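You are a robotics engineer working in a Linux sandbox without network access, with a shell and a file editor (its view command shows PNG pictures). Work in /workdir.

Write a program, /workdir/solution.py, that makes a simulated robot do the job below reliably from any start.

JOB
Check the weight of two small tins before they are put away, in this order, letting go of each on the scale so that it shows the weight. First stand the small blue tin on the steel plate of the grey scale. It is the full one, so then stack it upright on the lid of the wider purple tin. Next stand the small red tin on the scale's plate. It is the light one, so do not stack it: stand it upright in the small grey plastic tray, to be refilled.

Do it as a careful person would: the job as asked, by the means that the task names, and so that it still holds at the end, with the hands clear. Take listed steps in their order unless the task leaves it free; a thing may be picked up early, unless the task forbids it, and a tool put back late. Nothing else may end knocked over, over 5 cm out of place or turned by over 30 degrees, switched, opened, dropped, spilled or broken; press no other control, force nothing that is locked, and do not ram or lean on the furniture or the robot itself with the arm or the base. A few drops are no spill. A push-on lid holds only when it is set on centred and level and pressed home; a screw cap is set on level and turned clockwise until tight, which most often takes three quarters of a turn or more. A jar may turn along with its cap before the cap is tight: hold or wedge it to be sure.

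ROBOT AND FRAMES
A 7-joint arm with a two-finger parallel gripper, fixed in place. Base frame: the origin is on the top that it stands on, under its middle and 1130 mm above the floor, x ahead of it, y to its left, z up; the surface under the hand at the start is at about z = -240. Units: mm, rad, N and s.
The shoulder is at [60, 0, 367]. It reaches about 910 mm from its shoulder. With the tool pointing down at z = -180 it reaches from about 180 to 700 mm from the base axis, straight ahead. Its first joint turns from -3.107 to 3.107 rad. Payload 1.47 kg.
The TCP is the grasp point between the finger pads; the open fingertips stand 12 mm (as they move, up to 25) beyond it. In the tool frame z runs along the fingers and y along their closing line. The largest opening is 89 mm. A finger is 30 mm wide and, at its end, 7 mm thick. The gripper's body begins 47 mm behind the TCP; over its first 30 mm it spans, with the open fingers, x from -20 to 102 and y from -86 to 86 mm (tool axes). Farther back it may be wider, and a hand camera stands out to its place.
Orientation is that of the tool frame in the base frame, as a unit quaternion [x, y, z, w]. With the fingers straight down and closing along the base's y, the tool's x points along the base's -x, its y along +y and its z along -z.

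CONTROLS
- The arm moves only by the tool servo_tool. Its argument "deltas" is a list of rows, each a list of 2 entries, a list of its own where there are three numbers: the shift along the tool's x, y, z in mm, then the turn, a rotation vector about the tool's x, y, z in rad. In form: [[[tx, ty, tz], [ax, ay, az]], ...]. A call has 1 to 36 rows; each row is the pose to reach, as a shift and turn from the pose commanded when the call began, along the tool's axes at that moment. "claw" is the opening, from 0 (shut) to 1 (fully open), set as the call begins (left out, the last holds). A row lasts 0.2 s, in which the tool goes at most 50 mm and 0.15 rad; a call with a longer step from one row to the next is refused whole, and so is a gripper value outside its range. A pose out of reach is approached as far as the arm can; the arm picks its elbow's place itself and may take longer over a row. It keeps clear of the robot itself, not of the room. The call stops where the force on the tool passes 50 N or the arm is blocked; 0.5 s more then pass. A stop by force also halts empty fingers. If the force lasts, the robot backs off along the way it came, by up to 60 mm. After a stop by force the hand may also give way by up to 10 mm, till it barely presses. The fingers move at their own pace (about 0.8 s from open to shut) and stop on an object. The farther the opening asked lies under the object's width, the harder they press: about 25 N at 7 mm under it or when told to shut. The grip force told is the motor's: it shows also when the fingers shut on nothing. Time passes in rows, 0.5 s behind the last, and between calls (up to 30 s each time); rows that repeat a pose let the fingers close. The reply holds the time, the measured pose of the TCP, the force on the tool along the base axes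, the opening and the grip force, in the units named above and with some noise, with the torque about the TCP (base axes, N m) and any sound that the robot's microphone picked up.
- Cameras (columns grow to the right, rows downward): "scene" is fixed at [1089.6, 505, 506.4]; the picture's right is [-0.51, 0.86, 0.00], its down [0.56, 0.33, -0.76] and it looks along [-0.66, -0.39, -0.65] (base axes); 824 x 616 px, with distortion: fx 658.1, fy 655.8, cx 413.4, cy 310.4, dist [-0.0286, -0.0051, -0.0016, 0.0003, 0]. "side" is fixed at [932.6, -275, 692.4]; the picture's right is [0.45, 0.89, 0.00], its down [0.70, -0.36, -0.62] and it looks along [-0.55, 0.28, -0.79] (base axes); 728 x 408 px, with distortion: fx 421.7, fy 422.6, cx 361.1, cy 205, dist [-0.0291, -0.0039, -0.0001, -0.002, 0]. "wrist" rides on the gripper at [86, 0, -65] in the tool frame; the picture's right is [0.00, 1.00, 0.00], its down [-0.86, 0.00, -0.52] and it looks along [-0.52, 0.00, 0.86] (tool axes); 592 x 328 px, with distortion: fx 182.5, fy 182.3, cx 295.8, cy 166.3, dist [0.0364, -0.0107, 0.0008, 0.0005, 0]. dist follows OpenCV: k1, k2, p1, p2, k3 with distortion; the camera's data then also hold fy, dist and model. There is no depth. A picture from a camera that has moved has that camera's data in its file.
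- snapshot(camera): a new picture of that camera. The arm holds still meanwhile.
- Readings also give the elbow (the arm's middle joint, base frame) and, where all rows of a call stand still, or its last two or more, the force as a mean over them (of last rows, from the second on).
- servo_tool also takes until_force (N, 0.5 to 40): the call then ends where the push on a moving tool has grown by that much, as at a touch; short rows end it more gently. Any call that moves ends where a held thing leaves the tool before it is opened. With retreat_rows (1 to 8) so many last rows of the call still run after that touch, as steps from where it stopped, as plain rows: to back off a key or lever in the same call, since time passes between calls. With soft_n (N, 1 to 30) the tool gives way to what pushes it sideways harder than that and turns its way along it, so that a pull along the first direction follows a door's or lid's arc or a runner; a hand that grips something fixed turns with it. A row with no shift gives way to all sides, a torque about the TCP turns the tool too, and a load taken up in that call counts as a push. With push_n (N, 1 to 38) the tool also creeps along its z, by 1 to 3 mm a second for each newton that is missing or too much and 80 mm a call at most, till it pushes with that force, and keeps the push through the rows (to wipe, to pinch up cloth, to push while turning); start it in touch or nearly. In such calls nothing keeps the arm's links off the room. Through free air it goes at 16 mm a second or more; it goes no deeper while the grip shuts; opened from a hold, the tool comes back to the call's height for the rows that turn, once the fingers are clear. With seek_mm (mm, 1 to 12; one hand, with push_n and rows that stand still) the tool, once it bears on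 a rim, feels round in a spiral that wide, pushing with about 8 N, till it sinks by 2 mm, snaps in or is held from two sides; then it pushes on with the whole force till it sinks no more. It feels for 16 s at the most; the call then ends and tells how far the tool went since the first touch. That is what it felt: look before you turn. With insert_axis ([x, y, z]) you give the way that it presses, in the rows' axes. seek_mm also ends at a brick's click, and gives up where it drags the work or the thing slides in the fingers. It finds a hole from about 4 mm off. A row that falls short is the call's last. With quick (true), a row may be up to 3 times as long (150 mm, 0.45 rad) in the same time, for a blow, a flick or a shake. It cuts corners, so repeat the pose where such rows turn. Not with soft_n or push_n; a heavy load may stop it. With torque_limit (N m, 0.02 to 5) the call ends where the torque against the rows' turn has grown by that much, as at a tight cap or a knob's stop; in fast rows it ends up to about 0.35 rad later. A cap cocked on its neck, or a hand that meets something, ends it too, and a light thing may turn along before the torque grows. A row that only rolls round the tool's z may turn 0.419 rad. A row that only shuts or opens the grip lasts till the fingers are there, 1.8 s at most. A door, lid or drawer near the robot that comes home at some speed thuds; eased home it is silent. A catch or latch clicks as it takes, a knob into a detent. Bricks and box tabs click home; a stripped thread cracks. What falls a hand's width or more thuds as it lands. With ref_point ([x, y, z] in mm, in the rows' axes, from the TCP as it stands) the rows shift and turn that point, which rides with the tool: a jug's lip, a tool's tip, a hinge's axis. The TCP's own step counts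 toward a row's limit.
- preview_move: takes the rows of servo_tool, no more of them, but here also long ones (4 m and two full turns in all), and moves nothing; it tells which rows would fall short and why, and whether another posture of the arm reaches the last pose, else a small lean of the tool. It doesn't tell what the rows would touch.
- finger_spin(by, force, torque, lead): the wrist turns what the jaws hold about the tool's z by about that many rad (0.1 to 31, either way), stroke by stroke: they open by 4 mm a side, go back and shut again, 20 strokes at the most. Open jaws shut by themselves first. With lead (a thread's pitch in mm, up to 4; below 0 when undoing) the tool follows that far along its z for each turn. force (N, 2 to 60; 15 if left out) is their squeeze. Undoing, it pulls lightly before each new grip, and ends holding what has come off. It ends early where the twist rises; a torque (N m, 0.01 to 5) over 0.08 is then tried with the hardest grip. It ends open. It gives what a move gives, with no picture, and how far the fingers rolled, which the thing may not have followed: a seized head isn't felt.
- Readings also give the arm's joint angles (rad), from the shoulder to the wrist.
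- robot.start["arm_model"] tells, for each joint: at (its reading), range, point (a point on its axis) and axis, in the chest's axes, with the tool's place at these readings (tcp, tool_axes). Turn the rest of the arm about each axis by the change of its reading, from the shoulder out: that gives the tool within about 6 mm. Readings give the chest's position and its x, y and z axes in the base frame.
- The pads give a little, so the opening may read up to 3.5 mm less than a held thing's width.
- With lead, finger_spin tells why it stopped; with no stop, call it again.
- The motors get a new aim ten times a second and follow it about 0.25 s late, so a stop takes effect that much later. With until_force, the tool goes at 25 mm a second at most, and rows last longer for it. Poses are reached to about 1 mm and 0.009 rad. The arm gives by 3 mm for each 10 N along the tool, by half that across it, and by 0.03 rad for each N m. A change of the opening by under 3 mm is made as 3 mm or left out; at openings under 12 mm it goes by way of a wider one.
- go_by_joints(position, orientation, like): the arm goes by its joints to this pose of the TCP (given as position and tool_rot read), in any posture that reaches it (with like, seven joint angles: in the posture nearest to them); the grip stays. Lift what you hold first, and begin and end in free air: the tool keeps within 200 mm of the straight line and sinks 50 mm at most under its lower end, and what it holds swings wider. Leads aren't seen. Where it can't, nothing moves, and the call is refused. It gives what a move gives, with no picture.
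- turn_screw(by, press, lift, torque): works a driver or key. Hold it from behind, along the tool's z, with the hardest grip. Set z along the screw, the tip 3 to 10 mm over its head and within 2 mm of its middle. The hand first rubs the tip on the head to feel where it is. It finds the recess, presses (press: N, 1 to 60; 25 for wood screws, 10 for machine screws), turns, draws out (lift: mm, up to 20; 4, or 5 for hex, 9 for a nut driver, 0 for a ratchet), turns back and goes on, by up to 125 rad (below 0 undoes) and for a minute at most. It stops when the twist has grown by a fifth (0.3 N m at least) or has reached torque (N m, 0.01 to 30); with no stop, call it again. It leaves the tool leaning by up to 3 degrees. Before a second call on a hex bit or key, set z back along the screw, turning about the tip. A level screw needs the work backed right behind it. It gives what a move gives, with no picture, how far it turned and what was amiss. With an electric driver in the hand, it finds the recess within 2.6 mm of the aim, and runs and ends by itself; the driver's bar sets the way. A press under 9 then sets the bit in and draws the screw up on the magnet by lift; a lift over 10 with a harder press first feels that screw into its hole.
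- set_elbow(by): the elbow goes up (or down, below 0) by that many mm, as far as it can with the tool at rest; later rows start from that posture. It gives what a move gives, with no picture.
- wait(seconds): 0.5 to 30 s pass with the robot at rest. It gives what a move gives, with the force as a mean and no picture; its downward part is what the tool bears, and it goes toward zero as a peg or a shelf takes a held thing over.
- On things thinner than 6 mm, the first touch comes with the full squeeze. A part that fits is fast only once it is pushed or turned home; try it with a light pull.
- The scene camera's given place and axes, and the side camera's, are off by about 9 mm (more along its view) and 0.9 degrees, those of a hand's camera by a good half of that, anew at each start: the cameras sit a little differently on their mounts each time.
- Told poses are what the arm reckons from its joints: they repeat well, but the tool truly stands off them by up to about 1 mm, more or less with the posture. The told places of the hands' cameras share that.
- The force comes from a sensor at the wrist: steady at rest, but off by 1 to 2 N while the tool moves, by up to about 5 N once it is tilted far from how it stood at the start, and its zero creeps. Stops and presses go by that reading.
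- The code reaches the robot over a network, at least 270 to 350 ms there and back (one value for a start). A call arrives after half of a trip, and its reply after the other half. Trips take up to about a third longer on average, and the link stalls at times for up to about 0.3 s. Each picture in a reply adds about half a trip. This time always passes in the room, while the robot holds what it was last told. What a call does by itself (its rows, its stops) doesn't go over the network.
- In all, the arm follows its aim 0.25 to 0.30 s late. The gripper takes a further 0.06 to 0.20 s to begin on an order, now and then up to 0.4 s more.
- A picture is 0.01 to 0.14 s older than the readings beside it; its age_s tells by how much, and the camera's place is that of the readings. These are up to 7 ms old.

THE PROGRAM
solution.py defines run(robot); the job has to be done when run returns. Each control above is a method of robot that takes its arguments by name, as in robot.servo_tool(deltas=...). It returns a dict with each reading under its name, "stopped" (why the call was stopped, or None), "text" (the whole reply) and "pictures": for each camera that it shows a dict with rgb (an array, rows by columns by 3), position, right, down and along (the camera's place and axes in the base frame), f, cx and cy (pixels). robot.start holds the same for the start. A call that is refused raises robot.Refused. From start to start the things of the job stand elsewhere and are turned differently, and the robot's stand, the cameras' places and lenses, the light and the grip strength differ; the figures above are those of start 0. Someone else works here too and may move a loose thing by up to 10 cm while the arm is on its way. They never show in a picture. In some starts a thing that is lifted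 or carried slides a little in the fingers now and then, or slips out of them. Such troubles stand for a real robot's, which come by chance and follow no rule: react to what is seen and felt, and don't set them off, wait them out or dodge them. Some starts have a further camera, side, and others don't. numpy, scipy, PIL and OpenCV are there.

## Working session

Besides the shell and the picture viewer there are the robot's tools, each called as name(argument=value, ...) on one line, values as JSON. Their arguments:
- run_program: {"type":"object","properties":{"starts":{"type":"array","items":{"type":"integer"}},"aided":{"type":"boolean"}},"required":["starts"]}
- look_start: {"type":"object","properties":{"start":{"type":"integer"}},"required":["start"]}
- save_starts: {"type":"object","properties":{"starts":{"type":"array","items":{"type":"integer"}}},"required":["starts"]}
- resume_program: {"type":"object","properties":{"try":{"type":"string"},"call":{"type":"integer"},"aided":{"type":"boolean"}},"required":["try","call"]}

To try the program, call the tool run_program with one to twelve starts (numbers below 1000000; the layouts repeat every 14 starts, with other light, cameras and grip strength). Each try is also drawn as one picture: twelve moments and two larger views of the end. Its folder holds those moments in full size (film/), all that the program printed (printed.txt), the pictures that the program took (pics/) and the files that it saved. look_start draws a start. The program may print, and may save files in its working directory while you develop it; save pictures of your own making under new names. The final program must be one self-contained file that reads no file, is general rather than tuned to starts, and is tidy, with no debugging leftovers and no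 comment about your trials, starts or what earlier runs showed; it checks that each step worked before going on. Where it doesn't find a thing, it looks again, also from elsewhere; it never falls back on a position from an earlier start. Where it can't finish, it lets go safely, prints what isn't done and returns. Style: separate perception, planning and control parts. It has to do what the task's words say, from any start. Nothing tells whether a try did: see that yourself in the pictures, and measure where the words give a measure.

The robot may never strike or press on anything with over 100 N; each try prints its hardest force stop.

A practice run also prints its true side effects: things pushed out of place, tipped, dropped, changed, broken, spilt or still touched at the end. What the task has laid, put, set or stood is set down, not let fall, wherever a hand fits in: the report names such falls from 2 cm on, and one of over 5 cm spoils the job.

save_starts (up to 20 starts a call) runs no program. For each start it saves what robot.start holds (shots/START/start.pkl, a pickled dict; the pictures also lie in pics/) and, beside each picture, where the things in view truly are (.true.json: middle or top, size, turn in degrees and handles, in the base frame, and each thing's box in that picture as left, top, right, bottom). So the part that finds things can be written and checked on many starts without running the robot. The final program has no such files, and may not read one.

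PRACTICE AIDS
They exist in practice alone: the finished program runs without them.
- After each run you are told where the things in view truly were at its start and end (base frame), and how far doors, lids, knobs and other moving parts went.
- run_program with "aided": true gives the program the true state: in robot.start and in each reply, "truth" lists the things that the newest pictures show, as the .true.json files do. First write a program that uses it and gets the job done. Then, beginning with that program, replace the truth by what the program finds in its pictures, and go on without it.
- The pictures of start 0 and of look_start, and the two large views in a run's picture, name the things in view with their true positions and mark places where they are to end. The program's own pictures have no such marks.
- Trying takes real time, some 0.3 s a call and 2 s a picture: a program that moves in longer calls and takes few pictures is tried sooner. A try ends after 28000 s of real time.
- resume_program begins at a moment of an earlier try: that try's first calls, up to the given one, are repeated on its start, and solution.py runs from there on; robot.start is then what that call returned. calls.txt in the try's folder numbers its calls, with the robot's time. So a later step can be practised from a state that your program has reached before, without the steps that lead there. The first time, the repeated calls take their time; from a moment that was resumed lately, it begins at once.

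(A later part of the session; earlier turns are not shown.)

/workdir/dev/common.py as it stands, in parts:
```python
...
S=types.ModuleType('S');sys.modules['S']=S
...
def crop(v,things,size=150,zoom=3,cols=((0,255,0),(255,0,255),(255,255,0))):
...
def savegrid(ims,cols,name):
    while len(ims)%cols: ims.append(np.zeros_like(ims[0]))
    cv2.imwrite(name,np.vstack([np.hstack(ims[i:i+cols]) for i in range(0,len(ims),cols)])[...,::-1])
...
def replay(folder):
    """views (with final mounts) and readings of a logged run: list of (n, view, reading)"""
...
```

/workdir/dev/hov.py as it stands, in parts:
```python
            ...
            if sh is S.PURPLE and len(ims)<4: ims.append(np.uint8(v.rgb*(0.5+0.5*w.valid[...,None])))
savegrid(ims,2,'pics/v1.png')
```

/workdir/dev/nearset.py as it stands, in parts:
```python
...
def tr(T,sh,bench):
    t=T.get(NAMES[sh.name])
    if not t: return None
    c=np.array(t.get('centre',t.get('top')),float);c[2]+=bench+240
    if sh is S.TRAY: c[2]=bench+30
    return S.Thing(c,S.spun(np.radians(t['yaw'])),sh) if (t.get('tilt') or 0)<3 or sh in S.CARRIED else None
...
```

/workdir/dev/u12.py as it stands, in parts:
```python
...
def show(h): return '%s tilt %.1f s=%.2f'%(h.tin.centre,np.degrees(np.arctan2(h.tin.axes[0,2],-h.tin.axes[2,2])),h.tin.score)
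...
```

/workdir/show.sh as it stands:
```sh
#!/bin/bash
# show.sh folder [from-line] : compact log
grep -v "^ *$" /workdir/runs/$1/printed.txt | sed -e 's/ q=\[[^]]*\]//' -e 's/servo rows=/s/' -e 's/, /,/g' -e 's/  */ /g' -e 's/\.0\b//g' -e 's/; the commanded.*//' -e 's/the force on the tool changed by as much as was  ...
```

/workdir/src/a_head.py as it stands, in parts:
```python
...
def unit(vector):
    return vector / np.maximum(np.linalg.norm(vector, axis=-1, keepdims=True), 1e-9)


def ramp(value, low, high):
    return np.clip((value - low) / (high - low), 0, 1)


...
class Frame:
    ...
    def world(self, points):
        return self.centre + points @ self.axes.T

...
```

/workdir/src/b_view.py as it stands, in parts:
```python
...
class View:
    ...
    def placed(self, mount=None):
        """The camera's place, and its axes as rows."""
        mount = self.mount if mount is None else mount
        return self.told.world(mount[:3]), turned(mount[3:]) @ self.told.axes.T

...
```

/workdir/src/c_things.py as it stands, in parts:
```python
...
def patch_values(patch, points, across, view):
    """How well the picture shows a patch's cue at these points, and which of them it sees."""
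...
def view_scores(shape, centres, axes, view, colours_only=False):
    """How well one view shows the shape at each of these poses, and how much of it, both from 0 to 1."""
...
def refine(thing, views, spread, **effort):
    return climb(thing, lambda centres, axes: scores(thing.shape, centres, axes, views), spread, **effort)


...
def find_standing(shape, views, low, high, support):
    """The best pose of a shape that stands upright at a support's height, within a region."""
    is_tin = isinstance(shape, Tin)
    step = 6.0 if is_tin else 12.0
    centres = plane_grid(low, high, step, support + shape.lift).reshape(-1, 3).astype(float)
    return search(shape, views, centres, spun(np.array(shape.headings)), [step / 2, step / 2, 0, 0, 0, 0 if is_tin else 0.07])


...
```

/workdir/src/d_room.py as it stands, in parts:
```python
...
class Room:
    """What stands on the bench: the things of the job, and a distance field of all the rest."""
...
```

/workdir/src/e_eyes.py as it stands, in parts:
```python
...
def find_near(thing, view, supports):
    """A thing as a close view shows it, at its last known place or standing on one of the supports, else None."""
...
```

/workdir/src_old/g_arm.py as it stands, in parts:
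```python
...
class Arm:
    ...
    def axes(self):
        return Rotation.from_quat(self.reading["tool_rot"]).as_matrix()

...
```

run_program(starts=[3,4,1,2,5,10,12], aided=true)

```text
start 3: the program ran to its end; ended at 335 s after 140 calls; force stops 2, the hardest at 50 N; side effects: tin metal polish was dropped, not set down; pressed on main bench with the arm or base; picture: runs/009_start3/film.png
truly, at the start (base frame, mm): tin of metal polish middle [462.0, 449.0, -210.0], turned 7.0 degrees; scale pan top [672.0, 262.0, -194.0], turned 135.0 degrees; tin of car wax middle [403.0, 120.0, -215.0], turned -135.0 degrees; tin of valve compound middle [602.0, 468.0, -215.0], turned 63.0 degrees; screw tray top [571.0, -218.0, -236.0], turned -20.0 degrees; middle pipe clamp tail stop middle [124.0, 251.0, -198.0], slid to 0.0 (shut 0.0, open 540.0)
truly, at the end (base frame, mm): tin of metal polish middle [489.0, 26.0, -210.0], turned -26.0 degrees; scale pan top [672.0, 262.0, -194.0], turned 135.0 degrees; tin of car wax middle [390.0, 108.0, -215.0], turned -138.0 degrees; tin of valve compound middle [602.0, 468.0, -215.0], turned 63.0 degrees; screw tray top [571.0, -218.0, -236.0], turned -20.0 degrees; sanding blank middle [587.0, 64.0, -225.0], turned -65.0 degrees; hex nut middle [226.0, -198.0, 5.0], turned -135.0 degrees; hex nut middle [191.0, -163.0, 5.0], turned -135.0 degrees; screw tray middle [571.0, -218.0, -225.0], turned -20.0 degrees; hex nut middle [156.0, -127.0, 4.0], turned -135.0 degrees; scale plate middle [672.0, 262.0, -197.0], slid to 0.4 (shut 0.0, open 8.0); lathe mandrel middle [713.0, -305.0, 50.0], turned to 0.0 degrees (shut 0.0, open 360.0); bench scale middle [686.0, 276.0, -216.0], turned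 135.0 degrees; hex bolt middle [813.0, 110.0, -232.0], turned -95.0 degrees; lathe speed dial middle [515.0, -408.0, 10.0], turned to 0.0 degrees (shut 0.0, open 180.0)
truly, parts that move: middle pipe clamp tail stop slides from 0 (shut) to 540 (open) mm: 0 at the start, 0 to 0 on the way, 0 at the end; tare button slides from 0 (shut) to 6 (open) mm: -0 at the start, -0 to -0 on the way, -0 at the end; scale plate slides from 0 (shut) to 8 (open) mm: 0.4 at the start, 0.4 to 0.7 on the way, 0.4 at the end; tailstock crank turns from 0 (shut) to 1440 (open) degrees: 0 at the start, 0 to 0 on the way, 0 at the end; lathe mandrel turns from 0 (shut) to 360 (open) degrees: 0 at the start, 0 to 0 on the way, 0 at the end; lathe speed dial turns from 0 (shut) to 180 (open) degrees: 0 at the start, 0 to 0 on the way, 0 at the end; lathe switch turns from 0 (shut) to 50 (open) degrees: -0 at the start, -0 to -0 on the way, -0 at the end

start 4: the program ran to its end; ended at 686 s after 264 calls; force stops 0; side effects: tin car wax was pushed out of place; tin metal polish was dropped, not set down; picture: runs/009_start4/film.png
truly, at the start (base frame, mm): tin of metal polish middle [414.0, 501.0, -210.0], turned -89.0 degrees; scale pan top [672.0, 262.0, -194.0], turned 135.0 degrees; tin of car wax middle [403.0, 120.0, -215.0], turned -135.0 degrees; tin of valve compound middle [585.0, 460.0, -215.0], turned 50.0 degrees; screw tray top [690.0, -41.0, -236.0], turned 71.0 degrees; middle pipe clamp tail stop middle [124.0, 251.0, -198.0], slid to 0.0 (shut 0.0, open 540.0); hex nut middle [156.0, -127.0, 4.0], turned -135.0 degrees; hex nut middle [191.0, -163.0, 5.0], turned -135.0 degrees
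truly, at the end (base frame, mm): tin of metal polish middle [462.0, 132.0, -210.0], turned -83.0 degrees; scale pan top [672.0, 262.0, -194.0], turned 135.0 degrees; tin of car wax middle [448.0, 39.0, -215.0], turned -117.0 degrees; tin of valve compound middle [585.0, 460.0, -215.0], turned 50.0 degrees; screw tray top [690.0, -41.0, -236.0], turned 71.0 degrees; sanding blank middle [587.0, 64.0, -225.0], turned -65.0 degrees; scale plate middle [672.0, 262.0, -197.0], slid to 0.4 (shut 0.0, open 8.0); bench scale middle [686.0, 276.0, -216.0], turned 135.0 degrees; screw tray middle [690.0, -41.0, -225.0], turned 71.0 degrees; hex nut middle [191.0, -163.0, 5.0], turned -135.0 degrees; hex nut middle [156.0, -127.0, 4.0], turned -135.0 degrees; hex nut middle [226.0, -198.0, 5.0], turned -135.0 degrees; middle pipe clamp tail stop middle [123.0, 251.0, -198.0], slid to 0.0 (shut 0.0, open 540.0); tare button middle [711.0, 407.0, -184.0], slid to -0.0 (shut 0.0, open 6.0); hex bolt middle [813.0, 110.0, -232.0], turned -95.0 degrees
truly, parts that move: middle pipe clamp tail stop slides from 0 (shut) to 540 (open) mm: 0 at the start, 0 to 0 on the way, 0 at the end; tare button slides from 0 (shut) to 6 (open) mm: -0 at the start, -0 to -0 on the way, -0 at the end; scale plate slides from 0 (shut) to 8 (open) mm: 0.4 at the start, 0.4 to 0.7 on the way, 0.4 at the end; tailstock crank turns from 0 (shut) to 1440 (open) degrees: 0 at the start, 0 to 0 on the way, 0 at the end; lathe mandrel turns from 0 (shut) to 360 (open) degrees: 0 at the start, 0 to 0 on the way, 0 at the end; lathe speed dial turns from 0 (shut) to 180 (open) degrees: 0 at the start, 0 to 0 on the way, 0 at the end; lathe switch turns from 0 (shut) to 50 (open) degrees: -0 at the start, -0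 to -0 on the way, -0 at the end; short pipe clamp tail stop slides from 0 (shut) to 370 (open) mm: 0 at the start, 0 to 0 on the way, 0 at the end

start 1: the program ran to its end; ended at 587 s after 255 calls; force stops 0; side effects: none; picture: runs/009_start1/film.png
truly, at the start (base frame, mm): tin of metal polish middle [439.0, 467.0, -210.0], turned -146.0 degrees; scale pan top [672.0, 191.0, -194.0], turned 135.0 degrees; tin of car wax middle [429.0, 31.0, -215.0], turned 116.0 degrees; tin of valve compound middle [486.0, 350.0, -215.0], turned -154.0 degrees; screw tray top [600.0, -250.0, -236.0], turned 76.0 degrees; hex nut middle [226.0, -269.0, 5.0], turned -135.0 degrees; hex nut middle [191.0, -233.0, 5.0], turned -135.0 degrees; hex nut middle [156.0, -198.0, 4.0], turned -135.0 degrees; lathe speed dial middle [515.0, -479.0, 10.0], turned to 0.0 degrees (shut 0.0, open 180.0); lathe mandrel middle [713.0, -376.0, 50.0], turned to 0.0 degrees (shut 0.0, open 360.0); lathe switch middle [475.0, -461.0, -178.0], turned to -0.0 degrees (shut 0.0, open 50.0); screw tray middle [600.0, -250.0, -225.0], turned 76.0 degrees
truly, at the end (base frame, mm): tin of metal polish middle [435.0, 31.0, -160.0], turned 130.0 degrees; scale pan top [672.0, 191.0, -194.0], turned 135.0 degrees; tin of car wax middle [429.0, 31.0, -215.0], turned 116.0 degrees; tin of valve compound middle [596.0, -249.0, -211.0], turned -166.0 degrees; screw tray top [597.0, -250.0, -236.0], turned 77.0 degrees; long pipe clamp middle [116.0, 498.0, -201.0], turned -45.0 degrees; short pipe clamp tail stop middle [-18.0, 492.0, -198.0], slid to 0.0 (shut 0.0, open 370.0); short pipe clamp middle [-25.0, 499.0, -201.0], turned -45.0 degrees; long pipe clamp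 tail stop middle [-67.0, 682.0, -198.0], slid to 0.0 (shut 0.0, open 200.0); middle pipe clamp middle [32.0, 272.0, -201.0], turned -45.0 degrees
truly, parts that move: lathe speed dial turns from 0 (shut) to 180 (open) degrees: 0 at the start, 0 to 0 on the way, 0 at the end; lathe mandrel turns from 0 (shut) to 360 (open) degrees: 0 at the start, 0 to 0 on the way, 0 at the end; lathe switch turns from 0 (shut) to 50 (open) degrees: -0 at the start, -0 to -0 on the way, -0 at the end; tare button slides from 0 (shut) to 6 (open) mm: -0 at the start, -0 to -0 on the way, -0 at the end; scale plate slides from 0 (shut) to 8 (open) mm: 0.4 at the start, 0.4 to 0.9 on the way, 0.4 at the end; tailstock crank turns from 0 (shut) to 1440 (open) degrees: 0 at the start, 0 to 0 on the way, 0 at the end; middle pipe clamp tail stop slides from 0 (shut) to 540 (open) mm: 0 at the start, 0 to 0 on the way, 0 at the end; short pipe clamp tail stop slides from 0 (shut) to 370 (open) mm: 0 at the start, 0 to 0 on the way, 0 at the end

start 2: the program ran to its end; ended at 373 s after 154 calls; force stops 0; side effects: tin metal polish was dropped, not set down; picture: runs/009_start2/film.png
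truly, at the start (base frame, mm): tin of metal polish middle [528.0, 320.0, -210.0], turned -117.0 degrees; scale pan top [672.0, 191.0, -194.0], turned 135.0 degrees; tin of car wax middle [375.0, 82.0, -215.0], turned 41.0 degrees; tin of valve compound middle [398.0, 398.0, -215.0], turned 138.0 degrees; screw tray top [558.0, -262.0, -236.0], turned -71.0 degrees; long pipe clamp middle [117.0, 499.0, -201.0], turned -45.0 degrees; middle pipe clamp tail stop middle [124.0, 180.0, -198.0], slid to 0.0 (shut 0.0, open 540.0)
truly, at the end (base frame, mm): tin of metal polish middle [472.0, -33.0, -210.0], turned 57.0 degrees; scale pan top [672.0, 191.0, -194.0], turned 135.0 degrees; tin of car wax middle [375.0, 82.0, -215.0], turned 41.0 degrees; tin of valve compound middle [398.0, 398.0, -215.0], turned 138.0 degrees; screw tray top [558.0, -262.0, -236.0], turned -71.0 degrees; sanding blank middle [587.0, -7.0, -225.0], turned -65.0 degrees; hex nut middle [226.0, -269.0, 5.0], turned -135.0 degrees; hex nut middle [191.0, -233.0, 5.0], turned -135.0 degrees; hex nut middle [156.0, -198.0, 4.0], turned -135.0 degrees; screw tray middle [558.0, -262.0, -225.0], turned -71.0 degrees; scale plate middle [672.0, 191.0, -197.0], slid to 0.4 (shut 0.0, open 8.0); lathe mandrel middle [713.0, -376.0, 50.0], turned to 0.0 degrees (shut 0.0, open 360.0); bench scale middle [686.0, 205.0, -216.0], turned 135.0 degrees; lathe speed dial middle [515.0, -479.0, 10.0], turned to 0.0 degrees (shut 0.0, open 180.0); hex bolt middle [813.0, 39.0, -232.0], turned -95.0 degrees
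truly, parts that move: middle pipe clamp tail stop slides from 0 (shut) to 540 (open) mm: 0 at the start, 0 to 0 on the way, 0 at the end; tare button slides from 0 (shut) to 6 (open) mm: -0 at the start, -0 to -0 on the way, -0 at the end; scale plate slides from 0 (shut) to 8 (open) mm: 0.4 at the start, 0.4 to 0.7 on the way, 0.4 at the end; tailstock crank turns from 0 (shut) to 1440 (open) degrees: 0 at the start, 0 to 0 on the way, 0 at the end; lathe mandrel turns from 0 (shut) to 360 (open) degrees: 0 at the start, 0 to 0 on the way, 0 at the end; lathe speed dial turns from 0 (shut) to 180 (open) degrees: 0 at the start, 0 to 0 on the way, 0 at the end; lathe switch turns from 0 (shut) to 50 (open) degrees: -0 at the start, -0 to -0 on the way, -0 at the end

start 5: the program ran to its end; ended at 93 s after 40 calls; force stops 0; side effects: none; picture: runs/009_start5/film.png
truly, at the start (base frame, mm): tin of metal polish middle [481.0, 279.0, -210.0], turned 105.0 degrees; scale pan top [672.0, 191.0, -194.0], turned 135.0 degrees; tin of car wax middle [403.0, 50.0, -215.0], turned -135.0 degrees; tin of valve compound middle [435.0, 438.0, -215.0], turned 64.0 degrees; screw tray top [595.0, -214.0, -236.0], turned -130.0 degrees; scale plate middle [672.0, 191.0, -197.0], slid to 0.4 (shut 0.0, open 8.0); tare button middle [711.0, 336.0, -184.0], slid to -0.0 (shut 0.0, open 6.0); bench scale middle [686.0, 205.0, -216.0], turned 135.0 degrees; sanding blank middle [587.0, -7.0, -225.0], turned -65.0 degrees; hex bolt middle [813.0, 39.0, -232.0], turned -95.0 degrees
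truly, at the end (base frame, mm): tin of metal polish middle [481.0, 279.0, -210.0], turned 105.0 degrees; scale pan top [672.0, 191.0, -194.0], turned 135.0 degrees; tin of car wax middle [403.0, 50.0, -215.0], turned -135.0 degrees; tin of valve compound middle [435.0, 438.0, -215.0], turned 64.0 degrees; screw tray top [595.0, -214.0, -236.0], turned -130.0 degrees; long pipe clamp middle [117.0, 499.0, -201.0], turned -45.0 degrees
truly, parts that move: scale plate slides from 0 (shut) to 8 (open) mm: 0.4 at the start, 0.4 to 0.4 on the way, 0.4 at the end; tare button slides from 0 (shut) to 6 (open) mm: -0 at the start, -0 to -0 on the way, -0 at the end; tailstock crank turns from 0 (shut) to 1440 (open) degrees: 0 at the start, 0 to 0 on the way, 0 at the end; lathe mandrel turns from 0 (shut) to 360 (open) degrees: 0 at the start, 0 to 0 on the way, 0 at the end; lathe speed dial turns from 0 (shut) to 180 (open) degrees: 0 at the start, 0 to 0 on the way, 0 at the end; lathe switch turns from 0 (shut) to 50 (open) degrees: -0 at the start, -0 to -0 on the way, -0 at the end

start 10: the program ran to its end; ended at 683 s after 280 calls; force stops 0; side effects: tin valve compound tipped; picture: runs/009_start10/film.png
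truly, at the start (base frame, mm): tin of metal polish middle [463.0, 511.0, -210.0], turned -116.0 degrees; scale pan top [672.0, 191.0, -194.0], turned 135.0 degrees; tin of car wax middle [416.0, 40.0, -215.0], turned 42.0 degrees; tin of valve compound middle [358.0, 420.0, -215.0], turned 129.0 degrees; screw tray top [529.0, -177.0, -236.0], turned -60.0 degrees; hex nut middle [226.0, -269.0, 5.0], turned -135.0 degrees; hex nut middle [191.0, -233.0, 5.0], turned -135.0 degrees; hex nut middle [156.0, -198.0, 4.0], turned -135.0 degrees; screw tray middle [529.0, -177.0, -225.0], turned -60.0 degrees; lathe mandrel middle [713.0, -376.0, 50.0], turned to 0.0 degrees (shut 0.0, open 360.0); sanding blank middle [587.0, -7.0, -225.0], turned -65.0 degrees; lathe speed dial middle [515.0, -479.0, 10.0], turned to 0.0 degrees (shut 0.0, open 180.0)
truly, at the end (base frame, mm): tin of metal polish middle [407.0, 30.0, -160.0], turned -177.0 degrees; scale pan top [672.0, 191.0, -194.0], turned 135.0 degrees; tin of car wax middle [407.0, 30.0, -215.0], turned 42.0 degrees; tin of valve compound middle [669.0, -41.0, -215.0], turned -137.0 degrees; screw tray top [529.0, -177.0, -236.0], turned -60.0 degrees; long pipe clamp middle [117.0, 499.0, -201.0], turned -45.0 degrees; short pipe clamp tail stop middle [-18.0, 492.0, -198.0], slid to 0.0 (shut 0.0, open 370.0); short pipe clamp middle [-25.0, 499.0, -201.0], turned -45.0 degrees; long pipe clamp tail stop middle [-67.0, 683.0, -198.0], slid to 0.0 (shut 0.0, open 200.0); middle pipe clamp middle [32.0, 272.0, -201.0], turned -45.0 degrees
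truly, parts that move: lathe mandrel turns from 0 (shut) to 360 (open) degrees: 0 at the start, 0 to 0 on the way, 0 at the end; lathe speed dial turns from 0 (shut) to 180 (open) degrees: 0 at the start, 0 to 0 on the way, 0 at the end; tare button slides from 0 (shut) to 6 (open) mm: -0 at the start, -0 to -0 on the way, -0 at the end; scale plate slides from 0 (shut) to 8 (open) mm: 0.4 at the start, 0.4 to 0.7 on the way, 0.4 at the end; tailstock crank turns from 0 (shut) to 1440 (open) degrees: 0 at the start, 0 to 0 on the way, 0 at the end; lathe switch turns from 0 (shut) to 50 (open) degrees: -0 at the start, -0 to -0 on the way, -0 at the end; middle pipe clamp tail stop slides from 0 (shut) to 540 (open) mm: 0 at the start, 0 to 0 on the way, 0 at the end; short pipe clamp tail stop slides from 0 (shut) to 370 (open) mm: 0 at the start, 0 to 0 on the way, 0 at the end

start 12: the program ran to its end; ended at 325 s after 133 calls; force stops 0; side effects: tin metal polish was dropped, not set down; picture: runs/009_start12/film.png
truly, at the start (base frame, mm): tin of metal polish middle [508.0, 297.0, -210.0], turned -56.0 degrees; scale pan top [672.0, 191.0, -194.0], turned 135.0 degrees; tin of car wax middle [403.0, 49.0, -215.0], turned -135.0 degrees; tin of valve compound middle [486.0, 443.0, -215.0], turned 124.0 degrees; screw tray top [637.0, -197.0, -236.0], turned -75.0 degrees; lathe mandrel middle [713.0, -376.0, 50.0], turned to 0.0 degrees (shut 0.0, open 360.0); lathe speed dial middle [515.0, -479.0, 10.0], turned to 0.0 degrees (shut 0.0, open 180.0); screw tray middle [637.0, -197.0, -225.0], turned -75.0 degrees; hex nut middle [226.0, -269.0, 5.0], turned -135.0 degrees; tailstock crank middle [985.0, -104.0, 61.0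], turned to 0.0 degrees (shut 0.0, open 1440.0); sanding blank middle [587.0, -7.0, -225.0], turned -65.0 degrees; lathe switch middle [475.0, -461.0, -178.0], turned to -0.0 degrees (shut 0.0, open 50.0); hex nut middle [191.0, -233.0, 5.0], turned -135.0 degrees
truly, at the end (base frame, mm): tin of metal polish middle [461.0, -33.0, -210.0], turned -163.0 degrees; scale pan top [672.0, 191.0, -194.0], turned 135.0 degrees; tin of car wax middle [404.0, 50.0, -215.0], turned -136.0 degrees; tin of valve compound middle [486.0, 443.0, -215.0], turned 124.0 degrees; screw tray top [637.0, -197.0, -236.0], turned -75.0 degrees; sanding blank middle [587.0, -7.0, -225.0], turned -65.0 degrees; screw tray middle [637.0, -197.0, -225.0], turned -75.0 degrees; hex nut middle [226.0, -269.0, 5.0], turned -135.0 degrees; hex nut middle [191.0, -233.0, 5.0], turned -135.0 degrees; scale plate middle [672.0, 191.0, -197.0], slid to 0.4 (shut 0.0, open 8.0); hex nut middle [156.0, -198.0, 4.0], turned -135.0 degrees; lathe mandrel middle [713.0, -376.0, 50.0], turned to 0.0 degrees (shut 0.0, open 360.0); bench scale middle [686.0, 205.0, -216.0], turned 135.0 degrees; hex bolt middle [813.0, 39.0, -232.0], turned -95.0 degrees; lathe speed dial middle [515.0, -479.0, 10.0], turned to 0.0 degrees (shut 0.0, open 180.0)
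truly, parts that move: lathe mandrel turns from 0 (shut) to 360 (open) degrees: 0 at the start, 0 to 0 on the way, 0 at the end; lathe speed dial turns from 0 (shut) to 180 (open) degrees: 0 at the start, 0 to 0 on the way, 0 at the end; tailstock crank turns from 0 (shut) to 1440 (open) degrees: 0 at the start, 0 to 0 on the way, 0 at the end; lathe switch turns from 0 (shut) to 50 (open) degrees: -0 at the start, -0 to -0 on the way, -0 at the end; tare button slides from 0 (shut) to 6 (open) mm: -0 at the start, -0 to -0 on the way, -0 at the end; scale plate slides from 0 (shut) to 8 (open) mm: 0.4 at the start, 0.4 to 1.4 on the way, 0.4 at the end; middle pipe clamp tail stop slides from 0 (shut) to 540 (open) mm: 0 at the start, 0 to 0 on the way, 0 at the end
```

```bash
cd /workdir && cat > ev.sh <<'EOF'
#!/bin/bash
./show.sh $1 | grep "find_anyhow\|Trying\|Done\|Stopped\|INJECT\|Traceback\|Error\|could not\|TRUTH\|# grasp\|find_near.*None\|stopped\|claw" | awk '/claw/{print "  " $1, $4, $5, $7, $9; next} {print}' | awk '/TRUTH/{t=$0; next} {if(t!="") print t; t=""; if($0!=p) print; p=$0}' | sed -e 's/# //' -e 's/ hd=[-0-9]*//' -e 's/ [0-9.]*s / /' -e 's/ ax=\[0. 0. 1.\]//' | grep -v "^  [0-9]* .*} t=" | cut -c1-130
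EOF
chmod +x ev.sh; ./show.sh 009_start5 | tail -12 | cut -c1-150; for s in 2 12; do echo "=== $s"; ./ev.sh 009_start$s | head -40; done
```

```text
 34 snap wrist
 35 s10 t=86.2 p=[160.2,582.1,210.2] F=[0,-0.1,0.3] op=88.7/0.1 
 36 snap wrist
 37 snap scene
 38 snap side
Stopped: the purple tin was not found.
Not done: standing the blue tin on the scale.
Not done: standing the blue tin on the purple tin.
Not done: standing the red tin on the scale.
Not done: standing the red tin on the tray.
 39 s1 {'claw': 1} t=91.5 p=[160.2,581.8,210.3] F=[0,-0.2,0.4] op=88.7/0 
 40 s1 t=92.6 p=[160.2,581.8,210.3] F=[0,-0.1,0.5] op=88.7/0 
=== 2
 TRUTH tray ((558,-262,-236),None) -71
 grasp [ 527.7 322.2 -204. ] turn 0 lean 0 scale
 grasp [ 526.9 321.1 -204. ] turn 0 lean 0 scale
 TRUTH blue ((576,272,-139),0) -123
 INJECT drop at [ 574. 272. -225.] gap 15
 TRUTH blue ((533,314,-203),90) -135
Trying again: a move was stopped: the held thing left the tool (injected).
 find_anyhow blue tin c=[ 530.3 318.5 -202.5] ax=[-0.7 0.71 0.01] s=0.81
 grasp [ 529.5 319.3 -198.6] turn 100 lean -16 bench
 find_near None
 find_anyhow blue tin c=[ 530.6 317.3 -202. ] ax=[-0.71 0.7 -0.01] s=0.80
 grasp [ 529.8 318. -198.5] turn 101 lean -16 bench
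 TRUTH blue ((530,320,-136),25) 132
 75 s24 {'until_force': 4} t=215.9 p=[528.3,318.1,-191.6] F=[0.2,-0.2,0.3] op=72.8/28.2 stopped in row 16: TOUCH
 TRUTH blue ((512,304,-210),0) 142
 grasp [ 530. 320. -203.8] turn 0 lean 0 scale
 grasp [ 510.8 304.2 -204. ] turn 0 lean 0 scale
 grasp [ 511.3 304.2 -204. ] turn 0 lean 0 scale
 TRUTH blue ((655,192,-140),0) 126
 90 s13 {'until_force': 4} t=250.3 p=[654.8,192.1,-158.6] F=[-0.4,0.3,-0.9] op=73.2/27.8 stopped in row 11: TOUCH
Done: the blue tin was stood on the scale.
 grasp [ 654.8 192.5 -158. ] turn 0 lean 0 purple tin
 grasp [ 654.7 192.2 -158. ] turn 0 lean 0 purple tin
 TRUTH blue ((502,135,-136),0) 124
 INJECT drop at [ 501. 135. -225.] gap 0
 TRUTH blue ((515,149,-181),44) 123
 TRUTH blue ((525,143,-181),39) 119
Trying again: a move was stopped: the held thing left the tool (injected).
 find_anyhow blue tin c=[ 524.5 143.5 -180.3] ax=[0.37 0.52 0.77] s=0.79
 grasp [ 524.5 143.5 -173.2] turn 37 lean 0 purple tin
 grasp [ 523.6 144.1 -173.2] turn 32 lean 0 purple tin
 TRUTH blue ((523,143,-130),39) 118
 125 s11 t=317.1 p=[349.4,76.9,-117.1] F=[0.4,0.1,-2.2] op=74/27.7 stopped in row 11: the arm was blocked (hand on something outsi
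 TRUTH blue ((353,78,-124),4) 82
Trying again: a move was stopped in row 11: the arm was blocked (hand on something outside)
 TRUTH blue ((340,74,-84),2) 80
Trying again: the arm fell short of a pose.
 TRUTH blue ((471,19,-143),3) 66
 132 s24 {'until_force': 4} t=330.3 p=[468.4,18.2,-136.5] F=[0.4,-0.2,-2.2] op=74/28.1 stopped in row 4: the arm was blocked (hand
Trying again: the blue tin did not come to rest where it should.
=== 12
 TRUTH tray ((637,-197,-236),None) -75
 grasp [ 506. 296.8 -202.7] turn 0 lean 0 scale
 grasp [ 507. 296.4 -202.7] turn 0 lean 0 scale
 33 s5 t=116 p=[507,295.5,-136.5] F=[-0.5,0.3,-0.2] op=54/0 stopped in row 5: the held thing left the tool
 TRUTH blue ((517,302,-210),0) -66
Trying again: a move was stopped in row 5: the held thing left the tool
 find_anyhow blue tin c=[ 516. 300.9 -208.7] s=0.75
 grasp [ 516. 300.9 -202.7] turn 0 lean 0 scale
 grasp [ 516.4 300.9 -202.7] turn 0 lean 0 scale
 TRUTH blue ((577,253,-138),0) -73
 INJECT drop at [ 575. 253. -224.] gap 2
 TRUTH blue ((573,255,-166),9) -76
 TRUTH blue ((576,249,-165),10) -77
Trying again: a move was stopped: the held thing left the tool (injected).
 TRUTH blue ((650,188,-143),1) -85
 62 s13 {'until_force': 4} t=173.4 p=[652.4,189.7,-131.8] F=[-0.6,0.2,-1.1] op=72.5/22 stopped in row 9: TOUCH
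 TRUTH blue ((651,188,-165),0) -85
Done: the blue tin was stood on the scale.
 grasp [ 650.5 188.1 -156.7] turn 0 lean 0 purple tin
 grasp [ 650.4 187.9 -156.7] turn 0 lean 0 purple tin
 TRUTH blue ((353,42,-140),0) -95
 INJECT drop at [ 353. 42. -224.] gap -0
 TRUTH blue ((296,111,-203),90) 72
 TRUTH blue ((296,109,-204),90) 72
Trying again: a move was stopped: the held thing left the tool (injected).
 find_anyhow blue tin c=[ 292.6 110.4 -201.2] ax=[-0.95 0.32 0.02] s=0.78
 grasp [ 292.6 110.4 -201.2] turn 46 lean 0 bench
 grasp [ 291.8 107.3 -201.2] turn 47 lean 0 bench
 TRUTH blue ((470,-44,-139),90) -86
 96 s24 {'until_force': 4} t=250 p=[469.2,-40.1,-200.8] F=[0,-0.1,-1.8] op=60.1/21.5 stopped in row 16: TOUCH
 grasp [ 477.2 -39.5 -187.2] turn 10 lean -26 bench
 grasp [ 475.3 -43. -196.2] turn 8 lean -26 bench
 107 s13 t=278.1 p=[492.7,-41.2,-126.4] F=[-0.1,0.2,-2.1] op=74.3/21.2 stopped in row 12: the arm was blocked (forearm on somethin
 TRUTH blue ((496,-42,-136),31) -169
Trying again: a move was stopped in row 12: the arm was blocked (forearm on something outside)
 109 s6 t=281.5 p=[496.4,-40.5,-82.9] F=[0.1,-0.7,-2] op=74.3/21.6 stopped in row 5: the arm was blocked (forearm on something out
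 TRUTH blue ((501,-41,-92),20) -171
Trying again: a move was stopped in row 5: the arm was blocked (forearm on something outside)
 111 s6 t=284.9 p=[494.1,-39.2,-67] F=[0.5,-0.1,-1.8] op=74.3/21.8 stopped in row 5: the arm was blocked (forearm on something out
 TRUTH blue ((500,-40,-76),16) -172
```

```bash
cd /workdir && cat > dev/p5.py <<'EOF'
from nearset import *
f=sys.argv[1];V=replay('runs/'+f);V=[v for v in V if v.n<19];T={}
for v in V: T.update(v.truth)
sh=S.PURPLE;t=tr(T,sh,-240)
print(V[0].mount)
best=S.find_standing(sh,V,S.Room.LOW,S.Room.HIGH,-240);print(best and (best.centre,best.score),t.centre)
r=S.refine(t,V,[3,3,0,0,0,0]);print(r.centre,r.score);ims=[]
for v in V:
    sc,cov=(x[0] for x in S.view_scores(sh,r.centre[None],r.axes[None],v))
    if cov<.3: continue
    row=[]
    eye=v.placed()[0]
    for p in sh.patches:
        pts=r.world(p.points)[None];d=np.linalg.norm(eye-r.centre);span=max(1.3,1.2*d/v.matrix[0,0])
        val,seen=S.patch_values(p,pts,None if p.across is None else span*p.across[None],v)
        fa=S.ramp((S.unit(eye-pts[0])*p.normals).sum(1),.15,.5)*seen[0];row.append('%.2f(%d)'%((val[0]*fa).sum()/(fa.sum()+1e-6),fa.sum()))
    print(v.camera,v.n,'%.2f %.2f'%(sc,cov),*row);ims.append(crop(v,[r],size=80,zoom=3,cols=()))
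savegrid(ims,5,'pics/v1.png')
EOF
python3 dev/p5.py 009_start5
```

```text
[ -0.88   1.32 -21.83   0.     0.01   0.01]
(array([ 406.71,   48.73, -215.  ]), 0.405941948142395) [ 403.   50. -215.]
[ 406.65   48.7  -215.  ] 0.40575166011028707
scene 0 0.45 1.00 0.00(8) 0.94(8) 0.06(8) 0.61(8) 1.00(32) 0.53(40) 0.15(80)
side 0 0.27 1.00 0.00(10) 0.98(10) 0.13(10) 0.49(8) 0.98(32) 0.56(40) 0.10(80)
wrist 6 0.27 1.00 0.01(11) 0.96(11) 0.16(11) 0.44(8) 0.94(32) 0.43(40) 0.04(80)
wrist 8 0.31 1.00 0.12(3) 0.99(3) 0.33(3) 0.71(8) 0.97(22) 0.46(25) 0.09(50)
wrist 10 0.35 1.00 0.00(7) 0.94(7) 0.09(8) 0.67(8) 1.00(32) 0.49(40) 0.06(80)
wrist 12 0.33 1.00 0.03(10) 0.87(10) 0.12(10) 0.76(8) 0.94(32) 0.41(40) 0.08(80)
wrist 14 0.39 1.00 0.00(7) 0.95(7) 0.07(7) 0.66(8) 0.96(32) 0.43(40) 0.09(80)
wrist 16 0.28 1.00 0.00(10) 0.66(10) 0.08(10) 0.17(8) 0.75(32) 0.53(40) 0.08(80)
wrist 18 0.34 1.00 0.00(11) 0.94(11) 0.13(11) 0.50(8) 0.93(32) 0.48(40) 0.09(80)
```

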